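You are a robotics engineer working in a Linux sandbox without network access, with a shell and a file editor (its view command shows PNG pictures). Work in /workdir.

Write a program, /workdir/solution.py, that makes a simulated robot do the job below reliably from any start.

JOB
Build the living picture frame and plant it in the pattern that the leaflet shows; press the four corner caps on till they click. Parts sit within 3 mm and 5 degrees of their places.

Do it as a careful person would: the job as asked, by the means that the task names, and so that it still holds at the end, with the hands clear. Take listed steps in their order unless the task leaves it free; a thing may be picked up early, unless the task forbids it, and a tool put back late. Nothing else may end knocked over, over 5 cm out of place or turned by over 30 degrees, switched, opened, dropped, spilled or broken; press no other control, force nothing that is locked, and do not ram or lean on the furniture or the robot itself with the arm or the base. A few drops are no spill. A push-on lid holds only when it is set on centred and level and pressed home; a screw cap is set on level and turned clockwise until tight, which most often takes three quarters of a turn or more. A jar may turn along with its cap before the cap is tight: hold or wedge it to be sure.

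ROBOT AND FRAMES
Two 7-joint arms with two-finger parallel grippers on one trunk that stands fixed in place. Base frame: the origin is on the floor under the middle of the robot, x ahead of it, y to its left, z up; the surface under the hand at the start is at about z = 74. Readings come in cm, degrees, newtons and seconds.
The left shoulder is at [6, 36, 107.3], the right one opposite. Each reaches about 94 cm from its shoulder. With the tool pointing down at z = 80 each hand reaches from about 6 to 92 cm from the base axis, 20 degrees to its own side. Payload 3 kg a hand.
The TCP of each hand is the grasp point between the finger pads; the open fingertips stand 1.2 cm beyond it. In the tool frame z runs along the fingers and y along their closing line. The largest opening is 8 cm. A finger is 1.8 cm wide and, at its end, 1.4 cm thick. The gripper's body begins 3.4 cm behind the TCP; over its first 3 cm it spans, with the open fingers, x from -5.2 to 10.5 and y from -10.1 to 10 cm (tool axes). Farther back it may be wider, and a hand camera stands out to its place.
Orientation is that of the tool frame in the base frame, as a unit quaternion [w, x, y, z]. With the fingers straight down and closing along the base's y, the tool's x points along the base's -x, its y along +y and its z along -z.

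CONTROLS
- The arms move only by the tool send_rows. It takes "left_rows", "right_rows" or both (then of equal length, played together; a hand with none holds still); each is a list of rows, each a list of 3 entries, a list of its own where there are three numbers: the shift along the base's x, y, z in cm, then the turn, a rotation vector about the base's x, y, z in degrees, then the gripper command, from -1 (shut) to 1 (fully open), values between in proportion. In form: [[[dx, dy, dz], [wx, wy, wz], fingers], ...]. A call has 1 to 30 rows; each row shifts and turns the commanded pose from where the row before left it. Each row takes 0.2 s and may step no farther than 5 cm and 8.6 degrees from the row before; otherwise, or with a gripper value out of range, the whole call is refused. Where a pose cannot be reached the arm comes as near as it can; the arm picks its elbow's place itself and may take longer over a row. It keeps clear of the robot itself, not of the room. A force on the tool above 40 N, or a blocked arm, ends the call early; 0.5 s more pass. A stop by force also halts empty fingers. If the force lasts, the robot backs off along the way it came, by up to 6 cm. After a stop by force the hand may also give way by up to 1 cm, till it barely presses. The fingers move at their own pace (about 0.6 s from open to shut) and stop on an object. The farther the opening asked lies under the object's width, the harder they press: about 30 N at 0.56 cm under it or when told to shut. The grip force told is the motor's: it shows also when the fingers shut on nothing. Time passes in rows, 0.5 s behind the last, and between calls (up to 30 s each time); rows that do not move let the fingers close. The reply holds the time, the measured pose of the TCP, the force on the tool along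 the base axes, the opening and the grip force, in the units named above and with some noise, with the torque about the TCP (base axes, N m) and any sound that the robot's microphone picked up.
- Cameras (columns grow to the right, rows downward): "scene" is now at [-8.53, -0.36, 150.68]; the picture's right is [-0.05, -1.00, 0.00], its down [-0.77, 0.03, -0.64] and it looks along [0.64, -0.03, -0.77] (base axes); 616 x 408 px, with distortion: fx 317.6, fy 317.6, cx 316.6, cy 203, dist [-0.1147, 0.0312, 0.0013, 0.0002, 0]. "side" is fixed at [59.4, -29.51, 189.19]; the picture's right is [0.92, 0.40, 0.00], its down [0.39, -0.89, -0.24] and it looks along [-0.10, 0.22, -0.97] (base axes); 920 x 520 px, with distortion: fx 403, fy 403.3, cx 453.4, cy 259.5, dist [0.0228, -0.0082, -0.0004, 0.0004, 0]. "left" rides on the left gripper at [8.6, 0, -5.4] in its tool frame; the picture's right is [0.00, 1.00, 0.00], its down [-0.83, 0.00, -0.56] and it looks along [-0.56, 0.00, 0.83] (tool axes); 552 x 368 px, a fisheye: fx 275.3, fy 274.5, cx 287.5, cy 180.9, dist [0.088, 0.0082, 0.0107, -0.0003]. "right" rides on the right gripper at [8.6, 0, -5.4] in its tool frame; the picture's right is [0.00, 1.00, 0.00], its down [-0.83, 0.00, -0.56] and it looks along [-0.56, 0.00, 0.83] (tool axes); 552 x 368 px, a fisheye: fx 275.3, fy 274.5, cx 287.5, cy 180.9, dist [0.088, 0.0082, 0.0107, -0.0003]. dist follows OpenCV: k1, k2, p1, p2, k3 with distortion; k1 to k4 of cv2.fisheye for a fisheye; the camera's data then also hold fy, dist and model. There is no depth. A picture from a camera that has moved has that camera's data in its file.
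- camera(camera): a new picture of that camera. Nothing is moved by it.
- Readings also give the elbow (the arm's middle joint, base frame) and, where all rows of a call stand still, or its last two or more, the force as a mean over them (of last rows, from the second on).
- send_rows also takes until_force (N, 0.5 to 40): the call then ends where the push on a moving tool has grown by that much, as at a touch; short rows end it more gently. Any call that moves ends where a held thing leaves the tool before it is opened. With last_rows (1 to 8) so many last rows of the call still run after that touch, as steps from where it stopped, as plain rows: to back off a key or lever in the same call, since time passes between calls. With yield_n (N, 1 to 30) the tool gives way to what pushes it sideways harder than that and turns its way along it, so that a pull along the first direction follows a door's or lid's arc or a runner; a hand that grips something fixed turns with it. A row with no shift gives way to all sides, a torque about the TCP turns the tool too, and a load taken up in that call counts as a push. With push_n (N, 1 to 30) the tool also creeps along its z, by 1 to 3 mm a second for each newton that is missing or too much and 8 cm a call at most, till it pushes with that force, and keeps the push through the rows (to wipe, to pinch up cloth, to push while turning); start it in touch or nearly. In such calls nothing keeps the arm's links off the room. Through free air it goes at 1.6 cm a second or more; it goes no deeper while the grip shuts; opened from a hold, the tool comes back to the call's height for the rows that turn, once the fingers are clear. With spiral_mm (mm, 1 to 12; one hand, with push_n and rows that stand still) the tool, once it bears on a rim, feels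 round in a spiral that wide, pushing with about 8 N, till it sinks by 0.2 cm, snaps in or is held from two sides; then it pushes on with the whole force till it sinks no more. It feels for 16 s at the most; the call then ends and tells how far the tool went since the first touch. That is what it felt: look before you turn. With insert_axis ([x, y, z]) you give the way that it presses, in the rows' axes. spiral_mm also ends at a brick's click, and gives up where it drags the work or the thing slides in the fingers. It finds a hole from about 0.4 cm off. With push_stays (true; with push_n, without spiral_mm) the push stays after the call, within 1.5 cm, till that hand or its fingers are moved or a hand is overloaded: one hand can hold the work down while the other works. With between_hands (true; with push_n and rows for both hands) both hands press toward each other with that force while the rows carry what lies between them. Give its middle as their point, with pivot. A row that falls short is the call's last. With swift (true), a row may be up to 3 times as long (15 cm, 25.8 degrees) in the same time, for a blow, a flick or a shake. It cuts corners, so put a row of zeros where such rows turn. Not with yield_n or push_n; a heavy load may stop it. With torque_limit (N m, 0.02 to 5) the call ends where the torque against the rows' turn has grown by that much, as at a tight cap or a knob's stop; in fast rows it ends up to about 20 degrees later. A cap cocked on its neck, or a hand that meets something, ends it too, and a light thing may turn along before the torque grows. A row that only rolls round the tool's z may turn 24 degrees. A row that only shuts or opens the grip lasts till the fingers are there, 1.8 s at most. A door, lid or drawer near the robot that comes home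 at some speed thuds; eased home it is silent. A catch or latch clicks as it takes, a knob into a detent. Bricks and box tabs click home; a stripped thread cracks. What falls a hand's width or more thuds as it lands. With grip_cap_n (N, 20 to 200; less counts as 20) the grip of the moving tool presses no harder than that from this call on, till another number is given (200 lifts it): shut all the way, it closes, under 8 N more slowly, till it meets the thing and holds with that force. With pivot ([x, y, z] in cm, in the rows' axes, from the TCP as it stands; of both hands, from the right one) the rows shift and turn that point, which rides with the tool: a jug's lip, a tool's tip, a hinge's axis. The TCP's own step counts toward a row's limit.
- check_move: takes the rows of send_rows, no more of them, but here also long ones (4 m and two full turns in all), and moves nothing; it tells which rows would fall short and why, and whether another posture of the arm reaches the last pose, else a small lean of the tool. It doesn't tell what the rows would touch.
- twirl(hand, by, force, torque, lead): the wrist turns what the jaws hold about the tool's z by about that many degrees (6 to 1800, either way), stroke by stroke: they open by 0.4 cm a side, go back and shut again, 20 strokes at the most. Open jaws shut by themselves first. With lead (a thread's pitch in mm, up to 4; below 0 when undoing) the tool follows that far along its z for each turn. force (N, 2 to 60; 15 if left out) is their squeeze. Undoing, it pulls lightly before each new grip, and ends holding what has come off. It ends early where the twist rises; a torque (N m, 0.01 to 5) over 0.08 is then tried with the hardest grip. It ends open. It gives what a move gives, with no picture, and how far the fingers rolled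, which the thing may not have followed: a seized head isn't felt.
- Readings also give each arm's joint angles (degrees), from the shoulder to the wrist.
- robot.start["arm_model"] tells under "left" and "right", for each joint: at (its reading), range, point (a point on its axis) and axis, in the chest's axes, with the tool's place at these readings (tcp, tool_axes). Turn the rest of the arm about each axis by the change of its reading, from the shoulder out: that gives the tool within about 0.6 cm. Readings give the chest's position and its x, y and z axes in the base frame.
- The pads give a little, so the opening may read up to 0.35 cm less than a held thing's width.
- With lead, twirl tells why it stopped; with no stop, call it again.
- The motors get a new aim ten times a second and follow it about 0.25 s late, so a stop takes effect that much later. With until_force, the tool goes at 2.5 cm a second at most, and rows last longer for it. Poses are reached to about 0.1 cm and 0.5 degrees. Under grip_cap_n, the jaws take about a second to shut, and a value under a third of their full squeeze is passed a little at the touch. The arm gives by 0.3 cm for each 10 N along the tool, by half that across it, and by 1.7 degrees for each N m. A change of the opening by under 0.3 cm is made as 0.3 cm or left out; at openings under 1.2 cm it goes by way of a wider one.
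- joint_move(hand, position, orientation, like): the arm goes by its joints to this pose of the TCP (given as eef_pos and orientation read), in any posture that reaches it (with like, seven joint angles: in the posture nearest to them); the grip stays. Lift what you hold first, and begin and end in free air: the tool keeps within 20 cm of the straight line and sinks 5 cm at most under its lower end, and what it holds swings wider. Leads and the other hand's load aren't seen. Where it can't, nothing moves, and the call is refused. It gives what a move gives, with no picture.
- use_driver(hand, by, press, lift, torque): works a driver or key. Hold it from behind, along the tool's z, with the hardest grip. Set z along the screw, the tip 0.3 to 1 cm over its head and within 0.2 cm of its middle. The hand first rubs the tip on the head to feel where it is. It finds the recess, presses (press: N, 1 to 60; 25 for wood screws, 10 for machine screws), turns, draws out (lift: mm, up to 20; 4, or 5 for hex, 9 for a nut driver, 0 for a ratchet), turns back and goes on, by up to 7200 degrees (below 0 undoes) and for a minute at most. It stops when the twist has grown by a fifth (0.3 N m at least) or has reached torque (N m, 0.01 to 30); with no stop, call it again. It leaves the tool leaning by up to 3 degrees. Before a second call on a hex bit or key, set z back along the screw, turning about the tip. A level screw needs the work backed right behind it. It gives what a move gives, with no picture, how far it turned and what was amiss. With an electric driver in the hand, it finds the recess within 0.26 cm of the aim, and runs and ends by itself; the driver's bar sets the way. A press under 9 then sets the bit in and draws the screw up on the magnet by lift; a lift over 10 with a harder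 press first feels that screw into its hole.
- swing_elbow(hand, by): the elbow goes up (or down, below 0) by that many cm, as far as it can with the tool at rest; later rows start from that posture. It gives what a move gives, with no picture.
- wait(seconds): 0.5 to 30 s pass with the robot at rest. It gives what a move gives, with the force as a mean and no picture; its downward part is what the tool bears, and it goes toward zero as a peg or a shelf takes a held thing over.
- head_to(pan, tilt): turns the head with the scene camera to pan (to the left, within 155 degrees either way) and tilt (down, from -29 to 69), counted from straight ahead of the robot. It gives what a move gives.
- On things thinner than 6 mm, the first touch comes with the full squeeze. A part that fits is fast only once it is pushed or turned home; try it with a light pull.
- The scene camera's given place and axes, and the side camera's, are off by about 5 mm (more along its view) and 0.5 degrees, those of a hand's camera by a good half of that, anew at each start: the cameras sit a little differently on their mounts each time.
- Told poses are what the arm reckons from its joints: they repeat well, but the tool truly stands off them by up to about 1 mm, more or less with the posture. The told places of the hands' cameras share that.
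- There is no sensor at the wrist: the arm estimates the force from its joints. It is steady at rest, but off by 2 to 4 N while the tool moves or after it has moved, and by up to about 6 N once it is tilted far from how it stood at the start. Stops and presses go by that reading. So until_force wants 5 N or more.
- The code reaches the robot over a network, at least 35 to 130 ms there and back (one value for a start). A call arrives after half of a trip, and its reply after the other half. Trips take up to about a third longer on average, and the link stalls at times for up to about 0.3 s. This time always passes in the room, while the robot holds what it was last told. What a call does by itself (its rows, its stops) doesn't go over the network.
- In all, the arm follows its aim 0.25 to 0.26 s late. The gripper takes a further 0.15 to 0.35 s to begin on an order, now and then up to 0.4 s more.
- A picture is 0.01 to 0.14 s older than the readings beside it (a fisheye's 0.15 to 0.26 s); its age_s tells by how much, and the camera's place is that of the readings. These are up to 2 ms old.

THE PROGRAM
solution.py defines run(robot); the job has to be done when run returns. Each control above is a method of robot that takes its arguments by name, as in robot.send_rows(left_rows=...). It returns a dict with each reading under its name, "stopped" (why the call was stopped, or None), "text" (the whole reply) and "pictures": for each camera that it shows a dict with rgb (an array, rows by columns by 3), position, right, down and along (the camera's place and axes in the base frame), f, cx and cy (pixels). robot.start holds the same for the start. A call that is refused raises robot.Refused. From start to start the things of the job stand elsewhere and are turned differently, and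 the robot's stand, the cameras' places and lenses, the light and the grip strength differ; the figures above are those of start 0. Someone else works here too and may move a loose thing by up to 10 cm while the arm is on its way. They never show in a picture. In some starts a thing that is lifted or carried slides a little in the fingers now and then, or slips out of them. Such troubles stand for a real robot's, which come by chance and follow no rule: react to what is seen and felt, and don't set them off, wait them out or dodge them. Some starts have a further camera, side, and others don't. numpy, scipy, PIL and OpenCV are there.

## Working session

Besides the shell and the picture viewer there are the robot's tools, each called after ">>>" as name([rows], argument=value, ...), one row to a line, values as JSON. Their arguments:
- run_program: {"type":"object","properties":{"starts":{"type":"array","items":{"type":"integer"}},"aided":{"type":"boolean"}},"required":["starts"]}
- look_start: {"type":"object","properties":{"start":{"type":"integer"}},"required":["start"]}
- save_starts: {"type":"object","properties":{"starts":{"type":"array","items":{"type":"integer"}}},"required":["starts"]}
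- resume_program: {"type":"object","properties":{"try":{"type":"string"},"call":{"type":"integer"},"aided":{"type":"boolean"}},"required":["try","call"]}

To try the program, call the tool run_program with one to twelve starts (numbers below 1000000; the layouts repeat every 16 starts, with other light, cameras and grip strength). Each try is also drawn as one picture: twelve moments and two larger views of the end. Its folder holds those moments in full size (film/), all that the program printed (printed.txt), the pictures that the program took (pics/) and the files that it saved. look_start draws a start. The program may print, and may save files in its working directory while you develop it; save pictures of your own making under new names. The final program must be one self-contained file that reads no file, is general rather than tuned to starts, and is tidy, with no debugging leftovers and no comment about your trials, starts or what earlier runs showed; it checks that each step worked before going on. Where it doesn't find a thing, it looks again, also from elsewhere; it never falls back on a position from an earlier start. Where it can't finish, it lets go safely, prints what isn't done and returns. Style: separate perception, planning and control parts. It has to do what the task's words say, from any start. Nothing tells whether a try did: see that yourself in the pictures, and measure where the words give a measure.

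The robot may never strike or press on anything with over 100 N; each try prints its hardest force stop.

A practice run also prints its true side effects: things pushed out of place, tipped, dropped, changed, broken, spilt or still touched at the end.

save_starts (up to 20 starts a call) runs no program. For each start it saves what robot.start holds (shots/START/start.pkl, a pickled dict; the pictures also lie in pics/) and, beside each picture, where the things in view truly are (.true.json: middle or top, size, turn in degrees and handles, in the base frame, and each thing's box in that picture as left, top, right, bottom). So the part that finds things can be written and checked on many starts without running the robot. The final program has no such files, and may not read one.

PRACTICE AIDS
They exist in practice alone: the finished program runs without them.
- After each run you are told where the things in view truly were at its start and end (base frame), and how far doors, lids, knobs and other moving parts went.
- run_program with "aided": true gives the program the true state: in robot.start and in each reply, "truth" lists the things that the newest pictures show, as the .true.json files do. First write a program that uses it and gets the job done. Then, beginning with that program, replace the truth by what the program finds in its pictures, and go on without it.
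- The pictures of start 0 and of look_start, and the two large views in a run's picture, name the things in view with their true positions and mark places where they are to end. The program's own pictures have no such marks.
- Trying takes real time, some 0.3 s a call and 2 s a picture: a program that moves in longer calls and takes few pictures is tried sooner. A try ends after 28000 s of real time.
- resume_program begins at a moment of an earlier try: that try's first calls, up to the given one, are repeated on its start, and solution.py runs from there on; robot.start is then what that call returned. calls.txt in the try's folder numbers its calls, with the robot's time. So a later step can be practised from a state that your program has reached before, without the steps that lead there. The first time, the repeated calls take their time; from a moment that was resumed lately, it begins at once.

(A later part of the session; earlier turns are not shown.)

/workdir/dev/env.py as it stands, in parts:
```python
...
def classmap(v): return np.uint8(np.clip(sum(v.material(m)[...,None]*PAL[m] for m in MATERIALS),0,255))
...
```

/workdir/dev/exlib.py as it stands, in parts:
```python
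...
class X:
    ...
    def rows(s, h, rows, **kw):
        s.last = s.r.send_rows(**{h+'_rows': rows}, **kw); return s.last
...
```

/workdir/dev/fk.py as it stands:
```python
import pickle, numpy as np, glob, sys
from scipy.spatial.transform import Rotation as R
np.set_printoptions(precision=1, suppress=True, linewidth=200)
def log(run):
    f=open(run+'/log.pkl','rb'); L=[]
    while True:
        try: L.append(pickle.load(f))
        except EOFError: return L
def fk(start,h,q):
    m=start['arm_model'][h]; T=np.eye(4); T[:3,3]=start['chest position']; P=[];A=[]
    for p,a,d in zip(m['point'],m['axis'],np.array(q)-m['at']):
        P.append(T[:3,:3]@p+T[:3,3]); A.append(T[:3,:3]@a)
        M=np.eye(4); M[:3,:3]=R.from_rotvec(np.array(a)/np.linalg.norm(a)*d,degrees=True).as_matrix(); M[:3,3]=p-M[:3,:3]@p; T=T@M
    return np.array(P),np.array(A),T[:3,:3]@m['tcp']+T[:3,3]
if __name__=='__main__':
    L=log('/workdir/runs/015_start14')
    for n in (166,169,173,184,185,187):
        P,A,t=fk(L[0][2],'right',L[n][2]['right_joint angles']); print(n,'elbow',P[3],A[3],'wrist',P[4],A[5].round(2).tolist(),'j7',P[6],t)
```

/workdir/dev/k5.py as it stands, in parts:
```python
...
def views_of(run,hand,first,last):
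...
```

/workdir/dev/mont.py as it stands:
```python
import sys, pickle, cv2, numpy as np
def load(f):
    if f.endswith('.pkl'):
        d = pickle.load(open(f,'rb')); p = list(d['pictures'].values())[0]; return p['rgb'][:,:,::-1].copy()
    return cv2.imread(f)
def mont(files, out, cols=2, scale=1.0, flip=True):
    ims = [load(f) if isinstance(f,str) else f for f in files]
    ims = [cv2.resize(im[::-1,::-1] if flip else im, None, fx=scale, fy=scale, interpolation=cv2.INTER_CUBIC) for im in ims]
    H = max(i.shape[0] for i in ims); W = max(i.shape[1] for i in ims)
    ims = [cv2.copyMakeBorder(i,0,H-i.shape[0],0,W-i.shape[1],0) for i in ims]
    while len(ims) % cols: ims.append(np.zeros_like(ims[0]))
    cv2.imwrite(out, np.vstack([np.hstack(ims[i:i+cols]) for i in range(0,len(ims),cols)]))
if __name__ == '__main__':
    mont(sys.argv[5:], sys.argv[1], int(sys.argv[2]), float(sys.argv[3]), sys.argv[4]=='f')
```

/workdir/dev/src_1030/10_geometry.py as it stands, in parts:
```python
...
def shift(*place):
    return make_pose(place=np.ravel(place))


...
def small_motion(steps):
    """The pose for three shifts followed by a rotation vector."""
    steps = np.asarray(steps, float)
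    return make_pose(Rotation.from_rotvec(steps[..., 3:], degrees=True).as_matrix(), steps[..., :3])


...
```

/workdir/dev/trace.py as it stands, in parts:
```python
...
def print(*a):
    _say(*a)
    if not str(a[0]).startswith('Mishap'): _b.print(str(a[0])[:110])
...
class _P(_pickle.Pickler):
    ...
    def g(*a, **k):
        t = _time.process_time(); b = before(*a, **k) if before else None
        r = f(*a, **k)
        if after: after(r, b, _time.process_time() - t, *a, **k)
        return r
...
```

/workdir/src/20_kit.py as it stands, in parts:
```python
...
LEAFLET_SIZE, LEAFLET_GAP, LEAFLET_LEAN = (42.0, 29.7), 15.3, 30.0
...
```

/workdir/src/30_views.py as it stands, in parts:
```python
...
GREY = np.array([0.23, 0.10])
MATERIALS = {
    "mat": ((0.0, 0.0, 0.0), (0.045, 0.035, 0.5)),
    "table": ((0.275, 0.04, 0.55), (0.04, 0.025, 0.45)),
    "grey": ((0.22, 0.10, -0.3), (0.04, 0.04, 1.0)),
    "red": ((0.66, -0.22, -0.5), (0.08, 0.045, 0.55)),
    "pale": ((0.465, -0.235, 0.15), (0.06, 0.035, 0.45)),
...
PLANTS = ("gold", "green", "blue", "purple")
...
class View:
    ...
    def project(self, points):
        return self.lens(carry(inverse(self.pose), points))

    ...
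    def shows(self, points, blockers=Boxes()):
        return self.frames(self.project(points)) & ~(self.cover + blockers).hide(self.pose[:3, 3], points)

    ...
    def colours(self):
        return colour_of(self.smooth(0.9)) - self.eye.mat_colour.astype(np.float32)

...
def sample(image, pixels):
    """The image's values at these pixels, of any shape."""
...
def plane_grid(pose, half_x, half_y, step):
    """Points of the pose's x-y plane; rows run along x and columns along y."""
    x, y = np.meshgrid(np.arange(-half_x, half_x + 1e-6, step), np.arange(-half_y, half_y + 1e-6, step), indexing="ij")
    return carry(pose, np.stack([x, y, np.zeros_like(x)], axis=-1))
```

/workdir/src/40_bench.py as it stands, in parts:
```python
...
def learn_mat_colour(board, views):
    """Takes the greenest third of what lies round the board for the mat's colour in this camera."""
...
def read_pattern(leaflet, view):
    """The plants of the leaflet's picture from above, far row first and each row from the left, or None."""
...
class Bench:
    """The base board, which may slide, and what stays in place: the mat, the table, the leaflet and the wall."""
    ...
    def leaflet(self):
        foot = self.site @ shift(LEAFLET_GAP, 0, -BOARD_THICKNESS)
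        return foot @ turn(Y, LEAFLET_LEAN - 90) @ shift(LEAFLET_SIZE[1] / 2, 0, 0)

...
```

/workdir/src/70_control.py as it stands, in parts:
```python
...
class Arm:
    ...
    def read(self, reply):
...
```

>>> run_program(starts=[103,107,155,152,41,44], aided=true)

```text
start 103: the program ran to its end; ended at 971 s after 610 calls; force stops 0; side effects: none; picture: runs/027_start103/film.png
truly, at the start (base frame, cm): long frame side middle [65.0, -29.0, 76.9], turned 0.0 degrees; short frame side middle [71.5, -40.0, 76.9], turned 0.0 degrees; long frame side middle [65.0, -34.5, 76.9], turned 0.0 degrees; short frame side middle [71.5, -45.2, 76.9], turned 0.0 degrees; long divider middle [51.5, -9.5, 76.8], turned -90.0 degrees; short divider middle [54.5, -41.0, 76.6], turned 0.0 degrees; short divider middle [54.5, -45.5, 76.6], turned 0.0 degrees; short divider middle [54.5, -50.0, 76.6], turned 0.0 degrees; purple echeveria plug middle [78.0, 34.0, 77.8], turned -4.0 degrees; blue echeveria plug middle [50.4, 31.7, 77.8], turned -173.0 degrees; golden sedum plug middle [82.1, 24.8, 77.9], turned 81.0 degrees; houseleek plug middle [67.5, 10.3, 77.8], turned 102.0 degrees; houseleek plug middle [69.9, 29.9, 77.8], turned -5.0 degrees; golden sedum plug middle [56.5, 21.2, 77.9], turned -90.0 degrees; blue echeveria plug middle [59.1, 33.2, 77.8], turned -142.0 degrees; purple echeveria plug middle [75.8, 11.2, 77.8], turned 47.0 degrees
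truly, at the end (base frame, cm): long frame side middle [60.6, -9.5, 78.1], turned 90.0 degrees; short frame side middle [67.0, 2.8, 78.1], turned 0.0 degrees; long frame side middle [73.5, -9.5, 78.1], turned 90.0 degrees; short frame side middle [67.1, -21.8, 78.1], turned 0.0 degrees; long divider middle [67.0, -9.4, 77.6], turned -90.0 degrees; short divider middle [67.1, -9.4, 77.8], turned 2.0 degrees; short divider middle [67.1, -3.7, 77.8], turned 0.0 degrees; short divider middle [67.0, -15.3, 77.8], turned 0.0 degrees; purple echeveria plug middle [69.9, -0.7, 79.0], turned 0.0 degrees; blue echeveria plug middle [64.1, -12.4, 79.0], turned 90.0 degrees; golden sedum plug middle [64.2, -6.6, 79.1], turned 0.0 degrees; houseleek plug middle [70.0, -18.2, 79.0], turned 89.0 degrees; houseleek plug middle [64.1, -0.9, 79.0], turned 0.0 degrees; golden sedum plug middle [69.9, -12.4, 79.1], turned 180.0 degrees; blue echeveria plug middle [70.0, -6.6, 79.0], turned 91.0 degrees; purple echeveria plug middle [64.1, -18.2, 79.0], turned 0.0 degrees
The frame is built and planted.

start 107: the program ran to its end; ended at 979 s after 645 calls; force stops 0; side effects: none; picture: runs/027_start107/film.png
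truly, at the start (base frame, cm): long frame side middle [55.0, -19.0, 76.9], turned 0.0 degrees; short frame side middle [61.5, -30.0, 76.9], turned 0.0 degrees; long frame side middle [55.0, -24.5, 76.9], turned 0.0 degrees; short frame side middle [61.5, -35.2, 76.9], turned 0.0 degrees; long divider middle [41.5, 0.5, 76.8], turned -90.0 degrees; short divider middle [44.5, -31.0, 76.6], turned 0.0 degrees; short divider middle [44.5, -35.5, 76.6], turned 0.0 degrees; short divider middle [44.5, -40.0, 76.6], turned 0.0 degrees; purple echeveria plug middle [62.9, 18.4, 77.8], turned 163.0 degrees; blue echeveria plug middle [48.5, 43.2, 77.8], turned 100.0 degrees; golden sedum plug middle [73.0, 39.0, 77.9], turned 92.0 degrees; houseleek plug middle [46.5, 22.4, 77.8], turned -90.0 degrees; houseleek plug middle [40.2, 39.8, 77.8], turned -9.0 degrees; golden sedum plug middle [64.5, 40.2, 77.9], turned -178.0 degrees; blue echeveria plug middle [55.4, 47.0, 77.4], turned -177.0 degrees; purple echeveria plug middle [71.6, 27.9, 77.8], turned 176.0 degrees
truly, at the end (base frame, cm): long frame side middle [50.7, 0.4, 78.1], turned 90.0 degrees; short frame side middle [57.2, 12.7, 78.1], turned 0.0 degrees; long frame side middle [63.6, 0.4, 78.1], turned 90.0 degrees; short frame side middle [57.1, -11.8, 78.1], turned 0.0 degrees; long divider middle [57.2, 0.6, 77.6], turned -90.0 degrees; short divider middle [57.2, 0.6, 77.8], turned 0.0 degrees; short divider middle [57.2, 6.3, 77.8], turned -1.0 degrees; short divider middle [57.1, -5.2, 77.8], turned 0.0 degrees; purple echeveria plug middle [60.0, 9.2, 79.0], turned -89.0 degrees; blue echeveria plug middle [60.1, 3.4, 79.0], turned -1.0 degrees; golden sedum plug middle [60.1, -2.4, 79.1], turned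 0.0 degrees; houseleek plug middle [60.1, -8.3, 79.0], turned 180.0 degrees; houseleek plug middle [54.3, 9.3, 79.0], turned 0.0 degrees; golden sedum plug middle [54.3, 3.6, 79.1], turned 89.0 degrees; blue echeveria plug middle [54.4, -2.2, 79.0], turned -1.0 degrees; purple echeveria plug middle [54.3, -8.1, 79.0], turned 180.0 degrees
The frame is built and planted.

start 155: the program ran to its end; ended at 1017 s after 670 calls; force stops 0; side effects: none; picture: runs/027_start155/film.png
truly, at the start (base frame, cm): long frame side middle [55.0, -19.0, 76.9], turned 0.0 degrees; short frame side middle [61.5, -30.0, 76.9], turned 0.0 degrees; long frame side middle [55.0, -24.5, 76.9], turned 0.0 degrees; short frame side middle [61.5, -35.2, 76.9], turned 0.0 degrees; long divider middle [41.5, 0.5, 76.8], turned -90.0 degrees; short divider middle [44.5, -31.0, 76.6], turned 0.0 degrees; short divider middle [44.5, -35.5, 76.6], turned 0.0 degrees; short divider middle [44.5, -40.0, 76.6], turned 0.0 degrees; purple echeveria plug middle [62.9, 18.4, 77.8], turned 163.0 degrees; blue echeveria plug middle [48.5, 43.2, 77.8], turned 100.0 degrees; golden sedum plug middle [73.0, 39.0, 77.9], turned 92.0 degrees; houseleek plug middle [46.5, 22.4, 77.8], turned -90.0 degrees; houseleek plug middle [40.2, 39.8, 77.8], turned -9.0 degrees; golden sedum plug middle [64.5, 40.2, 77.9], turned -178.0 degrees; blue echeveria plug middle [55.4, 47.0, 77.4], turned -177.0 degrees; purple echeveria plug middle [71.6, 27.9, 77.8], turned 176.0 degrees
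truly, at the end (base frame, cm): long frame side middle [50.7, 0.4, 78.1], turned 90.0 degrees; short frame side middle [57.2, 12.7, 78.1], turned 0.0 degrees; long frame side middle [63.6, 0.4, 78.1], turned 90.0 degrees; short frame side middle [57.1, -11.9, 78.1], turned 0.0 degrees; long divider middle [57.2, 0.5, 77.6], turned -90.0 degrees; short divider middle [57.2, 6.2, 77.8], turned 0.0 degrees; short divider middle [57.2, 0.4, 77.8], turned 0.0 degrees; short divider middle [57.2, -5.3, 77.8], turned 0.0 degrees; purple echeveria plug middle [54.5, -8.3, 79.0], turned -180.0 degrees; blue echeveria plug middle [60.3, 3.4, 79.0], turned 0.0 degrees; golden sedum plug middle [60.1, -2.5, 79.1], turned 0.0 degrees; houseleek plug middle [60.1, -8.3, 79.0], turned -180.0 degrees; houseleek plug middle [54.4, 9.2, 79.0], turned 0.0 degrees; golden sedum plug middle [54.3, 3.3, 79.1], turned 90.0 degrees; blue echeveria plug middle [54.3, -2.4, 79.0], turned 0.0 degrees; purple echeveria plug middle [60.1, 9.1, 79.0], turned 180.0 degrees
The frame is built and planted.

start 152: the program ran to its end; ended at 1014 s after 658 calls; force stops 0; side effects: none; picture: runs/027_start152/film.png
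truly, at the start (base frame, cm): long frame side middle [60.0, -19.0, 76.9], turned 0.0 degrees; short frame side middle [79.9, -32.3, 76.9], turned -107.0 degrees; long frame side middle [60.0, -24.5, 76.9], turned 0.0 degrees; short frame side middle [66.5, -35.2, 76.9], turned 0.0 degrees; long divider middle [46.5, 0.5, 76.8], turned -90.0 degrees; short divider middle [49.5, -31.0, 76.6], turned 0.0 degrees; short divider middle [49.5, -35.5, 76.6], turned 0.0 degrees; short divider middle [49.5, -40.0, 76.6], turned 0.0 degrees; purple echeveria plug middle [44.8, 45.3, 77.8], turned -52.0 degrees; blue echeveria plug middle [53.7, 42.4, 77.8], turned 34.0 degrees; golden sedum plug middle [72.3, 28.2, 77.9], turned -76.0 degrees; houseleek plug middle [64.3, 22.1, 77.8], turned -157.0 degrees; houseleek plug middle [65.8, 28.9, 77.8], turned -87.0 degrees; golden sedum plug middle [51.5, 31.2, 77.9], turned -90.0 degrees; blue echeveria plug middle [79.4, 32.2, 77.8], turned -153.0 degrees; purple echeveria plug middle [72.6, 41.0, 77.8], turned 156.0 degrees
truly, at the end (base frame, cm): long frame side middle [55.7, 0.5, 78.1], turned 90.0 degrees; short frame side middle [62.2, -11.7, 78.1], turned -180.0 degrees; long frame side middle [68.6, 0.5, 78.1], turned 90.0 degrees; short frame side middle [62.2, 12.8, 78.1], turned 0.0 degrees; long divider middle [62.2, 0.6, 77.6], turned -90.0 degrees; short divider middle [62.2, -5.2, 77.8], turned 0.0 degrees; short divider middle [62.2, 6.3, 77.8], turned 0.0 degrees; short divider middle [62.2, 0.6, 77.8], turned 0.0 degrees; purple echeveria plug middle [59.4, -8.2, 79.0], turned -90.0 degrees; blue echeveria plug middle [65.3, 3.5, 79.0], turned -90.0 degrees; golden sedum plug middle [59.4, 3.4, 79.1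], turned -179.0 degrees; houseleek plug middle [65.1, -8.1, 79.0], turned -180.0 degrees; houseleek plug middle [59.2, 9.2, 79.0], turned -90.0 degrees; golden sedum plug middle [65.1, -2.4, 79.1], turned -180.0 degrees; blue echeveria plug middle [59.3, -2.3, 79.0], turned 90.0 degrees; purple echeveria plug middle [65.1, 9.2, 79.0], turned -179.0 degrees
The frame is built and planted.

start 41: the program ran to its end; ended at 134 s after 89 calls; force stops 0; side effects: none; picture: runs/027_start41/film.png
truly, at the start (base frame, cm): long frame side middle [70.0, -19.0, 76.9], turned 0.0 degrees; short frame side middle [76.5, -30.0, 76.9], turned 0.0 degrees; long frame side middle [70.0, -24.5, 76.9], turned 0.0 degrees; short frame side middle [81.6, -45.2, 76.8], turned -120.0 degrees; long divider middle [56.5, 0.5, 76.8], turned -90.0 degrees; short divider middle [59.5, -31.0, 76.6], turned 0.0 degrees; short divider middle [59.5, -35.5, 76.6], turned 0.0 degrees; short divider middle [59.5, -40.0, 76.6], turned 0.0 degrees; purple echeveria plug middle [76.1, 21.4, 77.8], turned -153.0 degrees; blue echeveria plug middle [61.8, 44.2, 77.8], turned -93.0 degrees; golden sedum plug middle [83.3, 32.5, 77.9], turned -89.0 degrees; houseleek plug middle [61.5, 22.4, 77.8], turned -90.0 degrees; houseleek plug middle [53.6, 41.7, 77.8], turned -4.0 degrees; golden sedum plug middle [73.2, 37.8, 77.9], turned -37.0 degrees; blue echeveria plug middle [90.1, 40.5, 77.8], turned -153.0 degrees; purple echeveria plug middle [73.8, 47.7, 77.3], turned 83.0 degrees
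truly, at the end (base frame, cm): long frame side middle [70.0, -19.0, 76.9], turned 0.0 degrees; short frame side middle [76.5, -30.0, 76.9], turned 0.0 degrees; long frame side middle [70.0, -24.5, 76.9], turned 0.0 degrees; short frame side middle [81.6, -45.2, 76.8], turned -120.0 degrees; long divider middle [56.5, 0.5, 76.8], turned -90.0 degrees; short divider middle [59.5, -31.0, 76.6], turned 0.0 degrees; short divider middle [59.5, -35.5, 76.6], turned 0.0 degrees; short divider middle [59.5, -40.0, 76.6], turned 0.0 degrees; purple echeveria plug middle [76.1, 21.4, 77.8], turned -153.0 degrees; blue echeveria plug middle [61.8, 44.2, 77.8], turned -93.0 degrees; golden sedum plug middle [83.3, 32.5, 77.9], turned -89.0 degrees; houseleek plug middle [61.5, 22.4, 77.8], turned -90.0 degrees; houseleek plug middle [53.6, 41.7, 77.8], turned -4.0 degrees; golden sedum plug middle [73.2, 37.8, 77.9], turned -37.0 degrees; blue echeveria plug middle [90.1, 40.5, 77.8], turned -153.0 degrees; purple echeveria plug middle [73.8, 47.7, 77.3], turned 83.0 degrees
Stopped, because the leaflet's pattern cannot be read. Not in place: any of the parts.

start 44: the program ran to its end; ended at 992 s after 635 calls; force stops 0; side effects: none; picture: runs/027_start44/film.png
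truly, at the start (base frame, cm): long frame side middle [65.0, -24.0, 76.9], turned 0.0 degrees; short frame side middle [71.5, -35.0, 76.9], turned 0.0 degrees; long frame side middle [65.0, -29.5, 76.9], turned 0.0 degrees; short frame side middle [71.5, -40.2, 76.9], turned 0.0 degrees; long divider middle [51.5, -4.5, 76.8], turned -90.0 degrees; short divider middle [54.5, -36.0, 76.6], turned 0.0 degrees; short divider middle [54.5, -40.5, 76.6], turned 0.0 degrees; short divider middle [54.5, -45.0, 76.6], turned 0.0 degrees; purple echeveria plug middle [69.8, 17.3, 77.8], turned -91.0 degrees; blue echeveria plug middle [53.0, 35.0, 77.8], turned -120.0 degrees; golden sedum plug middle [82.8, 27.6, 77.9], turned 65.0 degrees; houseleek plug middle [56.5, 17.4, 77.8], turned -90.0 degrees; houseleek plug middle [71.9, 37.5, 77.8], turned 98.0 degrees; golden sedum plug middle [77.5, 13.6, 77.9], turned -76.0 degrees; blue echeveria plug middle [66.0, 26.2, 77.8], turned -90.0 degrees; purple echeveria plug middle [74.3, 25.7, 77.8], turned -151.0 degrees
truly, at the end (base frame, cm): long frame side middle [60.6, -4.5, 78.1], turned 90.0 degrees; short frame side middle [67.0, 7.8, 78.1], turned 0.0 degrees; long frame side middle [73.5, -4.5, 78.1], turned 90.0 degrees; short frame side middle [67.1, -16.8, 78.1], turned 0.0 degrees; long divider middle [67.1, -4.5, 77.6], turned -90.0 degrees; short divider middle [67.1, -4.5, 77.8], turned 0.0 degrees; short divider middle [67.1, 1.3, 77.8], turned 0.0 degrees; short divider middle [67.1, -10.2, 77.8], turned 0.0 degrees; purple echeveria plug middle [64.4, -13.3, 79.0], turned -180.0 degrees; blue echeveria plug middle [64.2, -7.4, 79.0], turned -180.0 degrees; golden sedum plug middle [70.1, -7.3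, 79.1], turned 0.0 degrees; houseleek plug middle [64.1, 4.2, 79.0], turned -90.0 degrees; houseleek plug middle [70.0, -13.2, 79.0], turned 0.0 degrees; golden sedum plug middle [64.2, -1.5, 79.1], turned -180.0 degrees; blue echeveria plug middle [70.0, -1.4, 79.0], turned -180.0 degrees; purple echeveria plug middle [69.8, 4.3, 79.0], turned -179.0 degrees
The frame is built and planted.
```

```bash
cd /workdir; cat dev/plugerr.py; cat dev/judge.py; python3 dev/judge.py 027; python3 dev/anom.py 027; tail -12 runs/027_start41/trace.txt
```

```text
import sys,re; sys.path.insert(0,'/workdir/dev')
import pickle, glob, numpy as np
np.set_printoptions(precision=2, suppress=True, linewidth=200)
def log(run):
    f=open(run+'/log.pkl','rb'); L=[]
    while True:
        try: L.append(pickle.load(f))
        except EOFError: return L
E=[]
for run in sorted(sum((glob.glob(f'/workdir/runs/{a}*') for a in sys.argv[1:] if a!='v'),[])):
    L=log(run); T=L[-1][2].get('truth')
    if not T: continue
    T=T['things'] if isinstance(T,dict) else T
    by=lambda n:[t for t in T if n in t['name']]
    sides=by('frame side'); c=np.mean([t['centre'] for t in sides],0)
    tr=open(run+'/trace.txt').read(); 
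    if 'built and planted' not in tr: continue
    yaw=float((re.findall(r'\]   board .*\[(.*?)\]\n',tr) or ['0'])[-1].split()[-1])
    R=np.array([[np.cos(np.radians(yaw)),np.sin(np.radians(yaw))],[-np.sin(np.radians(yaw)),np.cos(np.radians(yaw))]])
    for blk in tr.split('PLAN')[1:]:
        m=re.match(r'.*plug \[.*?t(\d+) -> \w+ plug at x (\S+), y (\S+) of the board (.*)',blk)
        if not m or 'examine True' not in blk: continue
        s=np.array([float(m[2]),float(m[3])]); t=min(by('plug'),key=lambda t:np.linalg.norm(R@(np.array(t['centre'])-c)[:2]-s))
        e=R@(np.array(t['centre'])-c)[:2]-s; E.append(e)
        g=lambda k:re.sub(' +',' ',re.findall(k+r' (.*)',blk)[-1])
        if 'v' in sys.argv: print(run[14:],s,e,'t'+m[1],m[4][0],m[4].split('yaw')[1],'| held',g('held')[:38],'| ex',g('examine')[7:26])
E=np.array(E); print(len(E),'mean',E.mean(0),'sd',E.std(0),'largest',np.sort(np.linalg.norm(E,axis=1))[-6:])
# usage: judge.py prefix... ; aided runs only: misfit of every part against the frame's own pose
import sys; sys.path.insert(0,'/workdir/dev')
import pickle, glob, numpy as np
np.set_printoptions(precision=2, suppress=True, linewidth=200)
def log(run):
    f=open(run+'/log.pkl','rb'); L=[]
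    while True:
        try: L.append(pickle.load(f))
        except EOFError: return L
for run in sorted(sum((glob.glob(f'/workdir/runs/{a}*') for a in sys.argv[1:]),[])):
    L=log(run); T=L[-1][2].get('truth')
    if not T: print(run[14:],'no truth'); continue
    T=T['things'] if isinstance(T,dict) else T
    if len(sys.argv)==2 and 'start' in sys.argv[1]: print(T[0])
    by=lambda n:[t for t in T if n in t['name']]
    sides=by('frame side'); c=np.mean([t['centre'] for t in sides],0); yaw=np.mean([(t['yaw']+45)%90-45 for t in by('long frame')])
    R=np.array([[np.cos(np.radians(yaw)),np.sin(np.radians(yaw))],[-np.sin(np.radians(yaw)),np.cos(np.radians(yaw))]])
    out=[]; worst=0
    for n,spots,z in (('long frame',[(6.4,0),(-6.4,0)],78.1),('short frame',[(0,12.2),(0,-12.2)],78.1),('long div',[(0,0)],77.6),('short div',[(0,0),(0,5.8),(0,-5.8)],77.8),('plug',[(x,y) for x in (2.9,-2.9) for y in (8.7,2.9,-2.9,-8.7)],79.0)):
        e=[]
        for t in by(n):
            p=R@(np.array(t['centre'])-c)[:2]; d=min((p-s for s in np.array(spots)),key=np.linalg.norm)
            e.append((np.linalg.norm(d),t['centre'][2]-z,abs((t['yaw']-yaw+45)%90-45),t['tilt']))
        e=np.array(e).reshape(-1,4); out.append(f"{n}({len(e)}) "+(' '.join('%.2f'%v for v in np.abs(e).max(0)) if len(e) else ''))
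    print(run[14:],'%.0fs'%(L[-2][2].get('time',0)),'|'.join(out))
027_start103 971s long frame(2) 0.05 0.00 0.00 0.00|short frame(2) 0.11 0.00 0.00 0.00|long div(1) 0.11 0.00 0.00 0.00|short div(3) 0.11 0.00 2.00 0.00|plug(8) 0.11 0.10 1.00 0.00
027_start107 979s long frame(2) 0.06 0.00 0.00 0.00|short frame(2) 0.09 0.00 0.00 0.00|long div(1) 0.18 0.00 0.00 0.00|short div(3) 0.18 0.00 1.00 0.00|plug(8) 0.31 0.10 1.00 0.00
027_start152 1014s long frame(2) 0.08 0.00 0.00 0.00|short frame(2) 0.08 0.00 0.00 0.00|long div(1) 0.08 0.00 0.00 0.00|short div(3) 0.08 0.00 0.00 0.00|plug(8) 0.24 0.10 1.00 0.00
027_start155 1016s long frame(2) 0.05 0.00 0.00 0.00|short frame(2) 0.11 0.00 0.00 0.00|long div(1) 0.11 0.00 0.00 0.00|short div(3) 0.11 0.00 0.00 0.00|plug(8) 0.27 0.10 0.00 0.00
027_start41 134s long frame(2) 10.84 1.20 0.00 0.00|short frame(2) 12.04 1.30 30.00 9.00|long div(1) 35.15 0.80 0.00 0.00|short div(3) 15.69 1.20 0.00 0.00|plug(8) 68.71 1.70 37.00 18.00
027_start44 992s long frame(2) 0.05 0.00 0.00 0.00|short frame(2) 0.11 0.00 0.00 0.00|long div(1) 0.05 0.00 0.00 0.00|short div(3) 0.11 0.00 0.00 0.00|plug(8) 0.27 0.10 1.00 0.00
27_start103 | 351/p56 spiral
27_start107 | 427/p66 track False 0.00; 427/p66 M: plug is no longer where it was.; 577/p87 held [0.0, 0.2, -5.0] 0.86; 612/p91 examine False
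27_start152 | 409/p64 held [0.6, -0.2, -2.7] 0.83; 422/p66 held [-0.6, 0.2, 2.5] 0.88; 446/p69 M: plug slipped out of fingers.
27_start155 | 265/p46 M: cap slipped out of fingers.; 287/p51 M: cap slipped out of fingers.; 631/p95 held [-0.3, 0.2, 5.7] 0.90
027_start41 | 
027_start44 | 315/p50 M: long divider slipped out of fingers.; 619/p93 held [0.1, -0.4, -5.3] 0.66
[14 p4 21s] cal [72.01  0.57 76.09  0.01  0.01 -0.24] [-0.07 -0.2   0.31  0.13 -0.08 -0.02] 4
[18 p4 31s] touch 76.13
[18 p4 31s] cal [72.01  0.57 76.13  0.01  0.02 -0.24] [-0.07 -0.17  0.28  0.15 -0.07 -0.02] 4
[51 p14 79s] cal [71.98  0.54 75.97  0.02  0.04 -0.29] [ 0.06  0.13 -0.74 -0.07  0.19  0.07] 4
[55 p14 88s] touch 76.1
[55 p14 88s] cal [71.98  0.53 76.1   0.02  0.05 -0.28] [ 0.06  0.22 -0.84 -0.01  0.19  0.06] 4
[78 p21 118s] pattern None
[81 p22 122s] pattern None
[84 p23 125s] pattern None
[87 p24 129s] pattern None
[87 p24 129s] Stopped, because the leaflet's pattern cannot be read. Not in place: any of the parts.
[89 p25 134s] END cpu 3 MB 212
```

```bash
cd /workdir; python3 dev/plugerr.py 020 022 023; python3 dev/plugerr.py 027 v | cut -c1-170; cat dev/plughist.py; python3 - <<'E'
import json
T=json.load(open('/workdir/shots/0/pics/000_scene.true.json'))
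print(T.keys()); print([t for t in T['things'] if 'plug' in t['name']][:4])
E
```

```text
104 mean [0.02 0.01] sd [0.07 0.08] largest [0.19 0.2  0.2  0.22 0.26 0.28]
027_start103 [2.9 8.7] [-0.02  0.09] t0 l  -4>0 tilt 0>0 | held [-0. 0. 0.01 0. 0.02 -0. ] sup 0.74 | ex [-0.12 -0.01 -0. ] 
027_start103 [2.9 2.9] [ 0.06 -0.01] t0 l  38>-90 tilt 10>10 | held [ 0.01 -0. 0.02 0.02 -0.28 -0.04] sup  | ex [-0.02 0.1 -0. ] [0
027_start103 [ 2.9 -2.9] [-0.06 -0.01] t0 l  -0>-90 tilt 10>10 | held [-0.02 0.01 0. 0.01 -0. 0.04] sup 0.85 | ex [-0.05 0.02 -0. ] [
027_start103 [ 2.9 -8.7] [ 0.02 -0.01] t0 r  103>90 tilt 0>0 | held [-0.02 0. -0.01 0. -0.04 -0.04] sup 0. | ex [-0.01 0.01 -0. ] [
027_start103 [-2.9  8.7] [-0.02 -0.09] t0 l  -4>0 tilt 0>0 | held [-0.01 -0. 0.01 0.02 0.05 0.04] sup 0. | ex [ 0.02 -0.01 -0. ] 
027_start103 [-2.9  2.9] [0.06 0.01] t0 l  -10>-90 tilt 10>10 | held [-0.05 0. 0.03 -0.03 -0.29 0.07] sup 0 | ex [ 0.02 0.12 -0. ] [
027_start103 [-2.9 -2.9] [-0.06  0.01] t0 l  7>-90 tilt 0>0 | held [-0.01 0.01 0.01 -0.01 -0.23 0.03] sup | ex [ 0.01 0.09 -0. ] [
027_start103 [-2.9 -8.7] [-0.08  0.01] t0 l  -43>-90 tilt 10>10 | held [-0.01 0. 0.02 -0.04 -0.52 0.04] sup 0 | ex [-0. 0.11 -0. ] [0.
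027_start107 [2.9 8.7] [-0.1   0.09] t0 l  -107>-0 tilt 0>0 | held [-0.02 0.01 -0.01 -0.01 -0.15 0.02] su | ex [-0.13 0.05 -0. ] [
027_start107 [2.9 2.9] [0.03 0.09] t0 l  9>-90 tilt 0>0 | held [-0.01 0.01 -0.01 -0.09 -0.06 0.03] su | ex [-0.02 0.1 -0. ] [0
027_start107 [ 2.9 -2.9] [0.07 0.09] t0 l  1>-90 tilt 0>0 | held [-0.02 0.02 0. -0.11 -0.1 0.05] sup 0. | ex [-0.03 0.11 -0. ] [
027_start107 [ 2.9 -8.7] [ 0.1  -0.01] t0 l  -1>-90 tilt 0>0 | held [-0.03 0.02 -0.01 -0.06 0.27 0.1 ] sup | ex [-0.03 0.06 -0. ] [
027_start107 [-2.9  8.7] [0.   0.16] t0 l  -9>-0 tilt 10>10 | held [-0.06 0.02 -0.01 -0.2 0.36 0.05] sup  | ex [-0.08 0.08 -0. ] [
027_start107 [-2.9  2.9] [0.03 0.26] t0 l  2>-90 tilt 0>0 | held [ 0.05 0.02 0.2 -0.09 -4.95 0.02] sup  | ex [-0.03 0.04 -0. ] [
027_start107 [-2.9 -2.9] [0.16 0.26] t14 l  95>-90 tilt 14>0 | held [-0.08 0.02 -0.02 -0.21 -0.01 0.12] su | ex [0.03 0.13 0. ] [0.
027_start107 [-2.9 -8.7] [0.1  0.16] t0 l  -94>-90 tilt 10>10 | held [-0.04 0.02 0.01 -0.06 -0.62 0.04] sup | ex [-0.04 0.07 -0. ] [
027_start152 [2.9 8.7] [ 0.05 -0.03] t0 l  -25>-0 tilt 0>0 | held [-0.03 -0.01 0. 0.09 0.03 -0.01] sup 0 | ex [-0.14 0.01 -0.01] 
027_start152 [2.9 2.9] [0.23 0.06] t0 l  33>-90 tilt 0>0 | held [-0.07 0.02 -0.02 -0.16 -0.37 0.09] su | ex [ 0.08 0.14 -0. ] [
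027_start152 [ 2.9 -2.9] [ 0.02 -0.03] t0 l  -0>-90 tilt 0>0 | held [-0.01 0. 0.01 0.03 -0.42 0.03] sup 0. | ex [-0.04 0.14 -0. ] [
027_start152 [ 2.9 -8.7] [-0.    0.07] t0 l  -67>-90 tilt 0>0 | held [-0.03 0. 0.02 -0. -0.02 0.05] sup 0.8 | ex [-0.04 0.16 -0. ] [
027_start152 [-2.9  8.7] [-0.05 -0.02] t0 l  3>0 tilt 0>0 | held [-0.01 0. 0.01 0.04 -0.28 0.04] sup 0. | ex [-0. 0.05 -0. ] [0.
027_start152 [-2.9  2.9] [ 0.13 -0.02] t0 l  13>-90 tilt 0>0 | held [-0.01 0. 0.01 -0.01 -0.55 0.06] sup 0 | ex [ 0.03 0.13 -0. ] [
027_start152 [-2.9 -2.9] [0.02 0.08] t0 l  27>-90 tilt 0>0 | held [-0.02 0. 0.01 -0.08 -0.35 0.05] sup 0 | ex [ 0.03 0.15 -0. ] [
027_start152 [-2.9 -8.7] [ 0.1  -0.02] t0 l  -53>-90 tilt 0>0 | held [-0.14 0.02 -0.1 -0.19 0.87 0.07] sup  | ex [ 0.02 0.17 -0. ] [
027_start155 [2.9 8.7] [ 0.08 -0.01] t0 l  -4>-0 tilt 0>0 | held [ 0.02 0. 0.01 -0.01 -0.46 -0. ] sup 0 | ex [-0.11 -0.02 -0. ] 
027_start155 [2.9 2.9] [0.26 0.09] t0 l  9>-90 tilt 0>0 | held [-0.04 0.02 -0.02 -0.12 0.27 0.08] sup | ex [ 0.07 0.03 -0. ] [
027_start155 [ 2.9 -2.9] [ 0.04 -0.01] t0 l  2>-90 tilt 0>0 | held [ 0.02 0. 0.02 -0.08 -0.15 0.03] sup 0 | ex [ 0.01 0.1 -0. ] [0
027_start155 [ 2.9 -8.7] [ 0.02 -0.01] t0 l  1>-90 tilt 0>0 | held [ 0.03 0.01 0.01 0.03 -0.11 0. ] sup 0 | ex [-0.07 -0.01 -0. ] 
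027_start155 [-2.9  8.7] [0.18 0.11] t0 l  -8>0 tilt 10>10 | held [ 0.02 0.01 0.01 -0.13 0.03 0.03] sup  | ex [-0.08 0.01 -0. ] [
027_start155 [-2.9  2.9] [0.06 0.01] t0 l  2>-90 tilt 0>0 | held [ 0.02 0.01 0.03 -0.08 -0.22 0.01] sup | ex [-0.08 0.12 -0. ] [
027_start155 [-2.9 -2.9] [0.04 0.11] t18 l  94>-90 tilt 8>10 | held [-0.27 0.01 0.21 -0.14 5.74 0.05] sup  | ex [-0.05 0.08 -0. ] [
027_start155 [-2.9 -8.7] [0.22 0.01] t0 l  -106>-90 tilt 0>0 | held [-0. 0.01 0.01 -0.07 -0.32 0.08] sup 0 | ex [-0.03 0.12 -0. ] [
027_start44 [2.9 8.7] [-0.24  0.13] t0 l  29>1 tilt 0>0 | held [-0.03 0.05 -0.18 -0.45 0.37 0.09] sup | ex [-0.1 0.06 -0. ] [0
027_start44 [2.9 2.9] [0.02 0.23] t0 l  0>-90 tilt 0>0 | held [-0.13 0.01 -0.03 -0.09 0.27 0.07] sup | ex [-0. 0.1 -0. ] [0.1
027_start44 [ 2.9 -2.9] [0.18 0.13] t0 l  -25>-90 tilt 10>10 | held [-0.03 0.03 -0.02 -0.12 0.07 0.12] sup | ex [ 0.02 0.1 -0. ] [0
027_start44 [ 2.9 -8.7] [0.13 0.03] t0 l  8>-90 tilt 10>10 | held [-0.03 0.04 -0.03 -0.16 -0.19 0.11] su | ex [-0. 0.09 -0. ] [0.
027_start44 [-2.9  8.7] [-0.13 -0.03] t0 l  -0>-0 tilt 0>0 | held [-0.02 0.03 -0.02 -0.14 0.15 0.09] sup | ex [ 0.02 0.02 -0. ] [
027_start44 [-2.9  2.9] [0.02 0.07] t0 l  15>-90 tilt 0>0 | held [-0.03 0.03 -0.02 -0.15 0.15 0.07] sup | ex [-0.04 0.09 -0. ] [
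027_start44 [-2.9 -2.9] [ 0.08 -0.03] t0 l  -31>-90 tilt 0>0 | held [ 0.02 0.03 0.01 -0.18 -0.46 0.1 ] sup | ex [-0.07 0.13 -0. ] [
027_start44 [-2.9 -8.7] [ 0.34 -0.13] t0 l  -1>-90 tilt 10>10 | held [ 0.13 0.02 -0.35 -0.17 -5.32 0.14] su | ex [ 0.07 0.13 -0. ] [
40 mean [0.05 0.05] sd [0.11 0.09] largest [0.24 0.26 0.27 0.27 0.31 0.36]
import sys; sys.path.insert(0,'/workdir/dev')
from fk import *
np.set_printoptions(precision=2)
L=log('runs/'+sys.argv[1]); seen={}
for n,(k,kw,r) in enumerate(L):
    T=r.get('truth')
    if k!='camera' or not T: continue
    T=T['things'] if isinstance(T,dict) else T
    sides=[t for t in T if 'frame side' in t['name']]
    if len(sides)<4: continue
    c=np.mean([t['centre'] for t in sides],0)
    for t in T:
        p=np.array(t['centre'])-c
        if any(w in t['name'] for w in sys.argv[2:]) and abs(p[0])<7 and abs(p[1])<12:
            key=(t['name'],round(p[0]/2.9),round(p[1]/2.9)); v=(*np.round(t['centre'],1),t['yaw'],t['tilt'])
            if seen.get(key)!=v: print(n,t['name'][:8],p,t['yaw'],t['tilt'],'c',c[:2]); seen[key]=v
dict_keys(['time_s', 'things'])
[{'name': 'purple echeveria plug', 'centre': [56.4, 15.6, 77.8], 'size': [4.6, 4.6, 5.8], 'yaw': 93.0, 'tilt': 0, 'foot_top_z': [74.9, 80.7], 'box': [249, 182, 265, 201]}, {'name': 'blue echeveria plug', 'centre': [41.2, 38.5, 77.8], 'size': [4.6, 4.6, 5.8], 'yaw': 105.0, 'tilt': 0, 'foot_top_z': [74.9, 80.7], 'box': [162, 225, 182, 246]}, {'name': 'golden sedum plug', 'centre': [65.8, 14.0, 77.9], 'size': [4.6, 4.6, 6.0], 'yaw': 136.0, 'tilt': 0, 'foot_top_z': [74.9, 80.9], 'box': [255, 161, 273, 180]}, {'name': 'houseleek plug', 'centre': [46.5, 17.4, 77.8], 'size': [4.6, 4.6, 5.7], 'yaw': -90.0, 'tilt': 0, 'foot_top_z': [74.9, 80.6], 'box': [239, 207, 257, 228]}]
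```

```bash
cd /workdir/dev; cat > r1.py <<'E'
from k5 import *
import re
def leaflet_views(run):
    run=glob.glob(f'/workdir/runs/{run}*')[-1]; tr=open(run+'/trace.txt').read(); s=int(run.split('start')[1])
    ps=[int(p) for p in re.findall(r' p(\d+) \d+s\] pattern',tr)]
    if not ps: return None
    cal=[m for m in re.findall(r' p(\d+) \d+s\] cal \[(.*?)\] \[(.*?)\] (\d+)',tr)][-1]
    v=views_of(run,'right',int(cal[0])-int(cal[3])+1,ps[-1]); b=small_motion(np.array(cal[1].split(),float))
    learn_mat_colour(b,v[:int(cal[3])]); v[0].eye.correction=small_motion(np.array(cal[2].split(),float))
    return Bench(b),v[-len(ps):]
if __name__=='__main__':
    B,V=leaflet_views(sys.argv[1]); rows=[]
    for v in V:
        grid=plane_grid(B.leaflet,LEAFLET_SIZE[1]/2+2,LEAFLET_SIZE[0]/2+2,0.12)[::-1,::-1]; px=v.project(grid)
        rows.append(np.hstack([sample(np.ascontiguousarray(v.rgb[:,:,::-1]),px),sample(classmap(v),px)])); print(read_pattern(B.leaflet,v))
    cv2.imwrite('/tmp/a.png',np.vstack([np.hstack(rows[:2]),np.hstack(rows[-2:])]))
E
python3 r1.py 027_start41
```

```text
None
None
None
None
```

View /tmp/a.png

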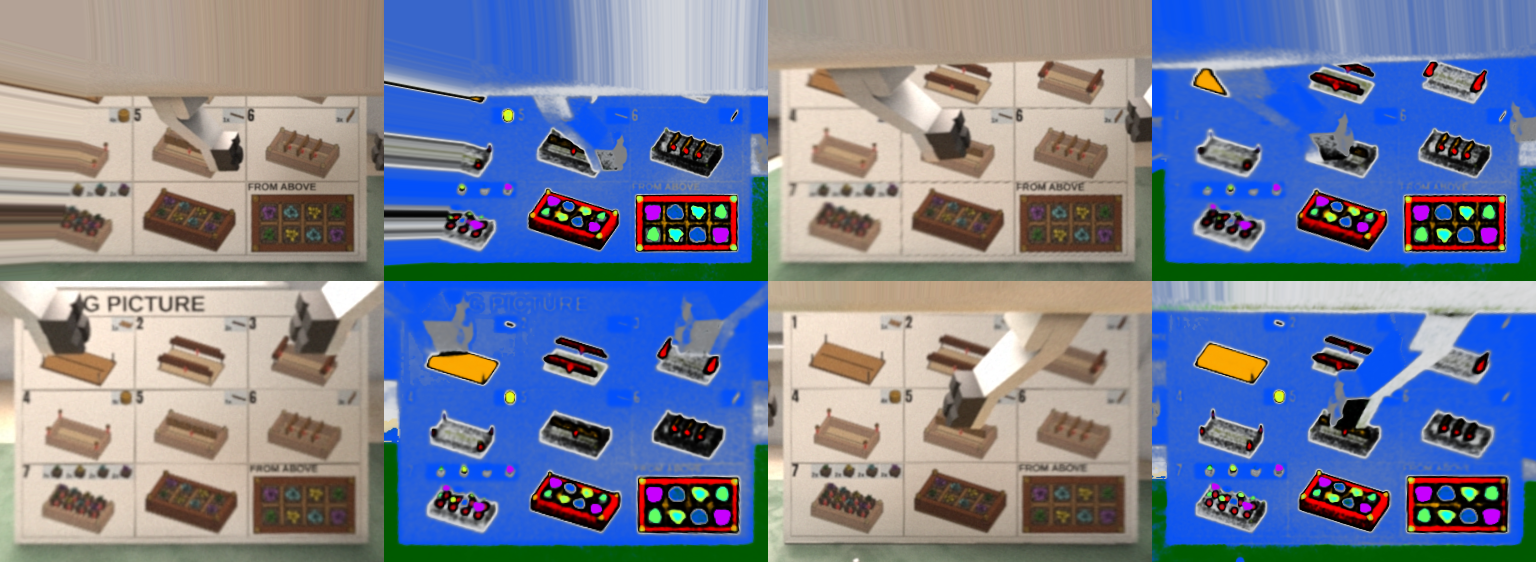

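```bash
cd /workdir/dev; cat > r2.py <<'E'
from r1 import *
import env
seen=set()
def np_(colours,names):
    global C; C=np.array(colours); return ['x']*8
for run in sorted(glob.glob('/workdir/runs/0[12]*')):
    s=int(run.split('start')[1])
    if s in seen or not os.path.exists(run+'/trace.txt') or not os.path.exists(run+'/log.pkl'): continue
    try: r=leaflet_views(os.path.basename(run))
    except Exception as e: continue
    if not r: continue
    seen.add(s); B,V=r; v=V[0]; env.name_plants=np_; C=None; read_pattern(B.leaflet,v)
    pts=plane_grid(B.leaflet@shift(-9,-13,0),5,7,.2).reshape(-1,3); c=sample(v.colours(),v.project(pts[v.shows(pts)])); paper=np.median(c[c[:,2]>np.percentile(c[:,2],80)],0)
    if C is None: print(s,'none'); continue
    o=[0,7,1,6,2,5,3,4]; f=lambda g:' '.join('%4.0f/%.2f'%(np.degrees(np.arctan2(*(C[i,1::-1]-g[::-1]))),np.linalg.norm(C[i,:2]-g)) for i in o[::2])
    print('%3d'%s,'paper',paper,'| GREY',f(GREY),'| paper',f(paper[:2]))
print([ (n,round(np.degrees(np.arctan2(*(np.array(MATERIALS[n][0][:2])-GREY)[::-1])))) for n in PLANTS])
E
python3 r2.py
```

```text
  0 paper [0.22 0.13 0.66] | GREY   57/0.67  169/0.41  -83/0.84 -129/0.82 | paper   55/0.66  172/0.39  -83/0.86 -127/0.83
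  1 paper [0.23 0.1  0.41] | GREY   54/0.66  172/0.37  -83/0.87 -124/0.78 | paper   54/0.66  172/0.38  -83/0.87 -125/0.78
 10 paper [0.19 0.13 0.46] | GREY   58/0.66  168/0.41  -84/0.83 -127/0.81 | paper   54/0.65  172/0.37  -82/0.86 -123/0.82
 12 paper [0.23 0.1  0.41] | GREY   54/0.66  172/0.37  -83/0.87 -124/0.78 | paper   54/0.66  172/0.38  -83/0.87 -125/0.78
  4 paper [0.24 0.11 0.79] | GREY   54/0.67  170/0.37  -83/0.84 -126/0.81 | paper   54/0.65  172/0.37  -83/0.85 -126/0.83
  7 paper [0.25 0.07 0.35] | GREY   51/0.64  176/0.35  -82/0.88 -124/0.82 | paper   54/0.65  172/0.38  -84/0.85 -127/0.81
 15 paper [0.23 0.11 0.61] | GREY   55/0.66  170/0.37  -83/0.82 -127/0.80 | paper   54/0.65  172/0.37  -83/0.84 -126/0.81
  2 paper [0.22 0.13 0.24] | GREY   57/0.68  167/0.40  -84/0.84 -128/0.82 | paper   55/0.66  171/0.38  -83/0.87 -126/0.84
  3 paper [0.24 0.06 0.47] | GREY   51/0.62  177/0.37  -83/0.89 -124/0.81 | paper   54/0.65  172/0.38  -83/0.85 -126/0.79
 14 paper [0.22 0.12 0.31] | GREY   56/0.65  169/0.39  -84/0.82 -128/0.77 | paper   54/0.64  172/0.38  -83/0.84 -126/0.78
  9 paper [0.24 0.07 0.55] | GREY   52/0.64  176/0.36  -83/0.88 -123/0.82 | paper   54/0.65  172/0.37  -83/0.85 -124/0.81
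 37 paper [0.24 0.07 0.54] | GREY   51/0.65  177/0.37  -83/0.91 -124/0.84 | paper   54/0.67  172/0.39  -83/0.88 -126/0.82
 38 paper [0.21 0.14 0.31] | GREY   57/0.72  167/0.42  -84/0.89 -126/0.86 | paper   53/0.70  172/0.39  -83/0.93 -123/0.88
 41 paper [0.21 0.11 0.15] | GREY   57/0.62  171/0.39  -84/0.89 -125/0.78 | paper   54/0.63  172/0.37  -83/0.90 -123/0.78
 45 paper [0.23 0.11 0.84] | GREY   55/0.64  170/0.37  -83/0.81 -128/0.76 | paper   55/0.64  172/0.36  -83/0.82 -127/0.77
 46 paper [0.23 0.09 0.59] | GREY   54/0.64  173/0.37  -83/0.83 -127/0.79 | paper   54/0.64  172/0.37  -83/0.82 -127/0.78
 47 paper [0.2  0.12 0.42] | GREY   58/0.67  170/0.42  -85/0.85 -127/0.81 | paper   54/0.66  172/0.38  -83/0.88 -124/0.81
 35 paper [0.23 0.11 0.67] | GREY   54/0.66  171/0.38  -83/0.87 -127/0.79 | paper   54/0.65  172/0.38  -83/0.87 -127/0.80
 39 paper [0.23 0.1  0.55] | GREY   54/0.65  172/0.37  -83/0.84 -126/0.80 | paper   54/0.64  172/0.37  -83/0.84 -126/0.80
 42 paper [0.22 0.13 0.75] | GREY   58/0.67  168/0.39  -84/0.85 -126/0.82 | paper   55/0.65  172/0.37  -83/0.89 -124/0.84
 44 paper [0.24 0.12 0.72] | GREY   55/0.67  169/0.36  -82/0.83 -127/0.79 | paper   55/0.65  172/0.37  -83/0.85 -126/0.81
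 32 paper [0.19 0.12 0.67] | GREY   58/0.65  170/0.42  -85/0.83 -128/0.81 | paper   54/0.65  172/0.38  -83/0.86 -125/0.80
 33 paper [0.22 0.12 0.66] | GREY   56/0.66  169/0.39  -83/0.86 -126/0.79 | paper   54/0.65  172/0.38  -83/0.88 -124/0.81
 34 paper [0.24 0.08 0.77] | GREY   52/0.63  175/0.37  -83/0.89 -124/0.79 | paper   54/0.64  172/0.37  -83/0.87 -125/0.78
 36 paper [0.23 0.08 0.53] | GREY   52/0.62  176/0.36  -83/0.86 -124/0.82 | paper   54/0.63  173/0.37  -84/0.83 -125/0.81
103 paper [0.23 0.11 0.22] | GREY   56/0.66  170/0.39  -83/0.84 -125/0.81 | paper   55/0.66  171/0.39  -83/0.85 -125/0.81
107 paper [0.24 0.11 0.36] | GREY   54/0.65  171/0.37  -83/0.83 -127/0.79 | paper   54/0.64  172/0.37  -84/0.83 -127/0.80
152 paper [0.2  0.13 0.4 ] | GREY   58/0.66  169/0.42  -85/0.83 -128/0.78 | paper   55/0.65  172/0.39  -84/0.86 -125/0.78
155 paper [0.21 0.13 0.74] | GREY   57/0.68  168/0.40  -84/0.88 -127/0.80 | paper   54/0.66  172/0.38  -83/0.91 -125/0.81
[('gold', -76), ('green', -130), ('blue', 159), ('purple', 48)]
```

```bash
cd /workdir/dev; cat > r3.py <<'E'
from r1 import *
import env
for run in ('020_start41','022_start41','027_start41'):
    B,V=leaflet_views(run); print(run,V[0].eye.mat_colour, V[0].rgb.mean((0,1)))
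    def np_(colours,names):
        print(np.array(colours).T); return ['x']*8
    env.name_plants=np_; read_pattern(B.leaflet,V[0])
ims=[]
for run in ('020_start41','027_start41'):
    v=views_of('/workdir/runs/'+run,'right',11,14); ims.append(np.hstack([x.rgb[:,:,::-1] for x in v[:3]]))
cv2.imwrite('/tmp/a.png',np.vstack(ims))
E
python3 r3.py
```

```text
020_start41 [-0.12 -0.21  4.98] [140.81 127.01 106.71]
[[ 0.57 -0.16  0.32 -0.22 -0.19  0.28 -0.13  0.45]
 [ 0.62  0.16 -0.78 -0.54 -0.46 -0.68  0.17  0.29]
 [-0.85 -0.4  -0.39 -0.77 -0.59 -0.36 -0.46 -0.92]]
022_start41 [-0.11 -0.21  4.97] [147.85 133.82 112.58]
[[ 0.58 -0.15  0.31 -0.22 -0.14  0.29 -0.13  0.44]
 [ 0.6   0.15 -0.74 -0.52 -0.45 -0.66  0.16  0.29]
 [-0.77 -0.32 -0.29 -0.65 -0.52 -0.29 -0.36 -0.8 ]]
027_start41 [-0.11 -0.2   5.  ] [135.14 121.3  101.78]
```

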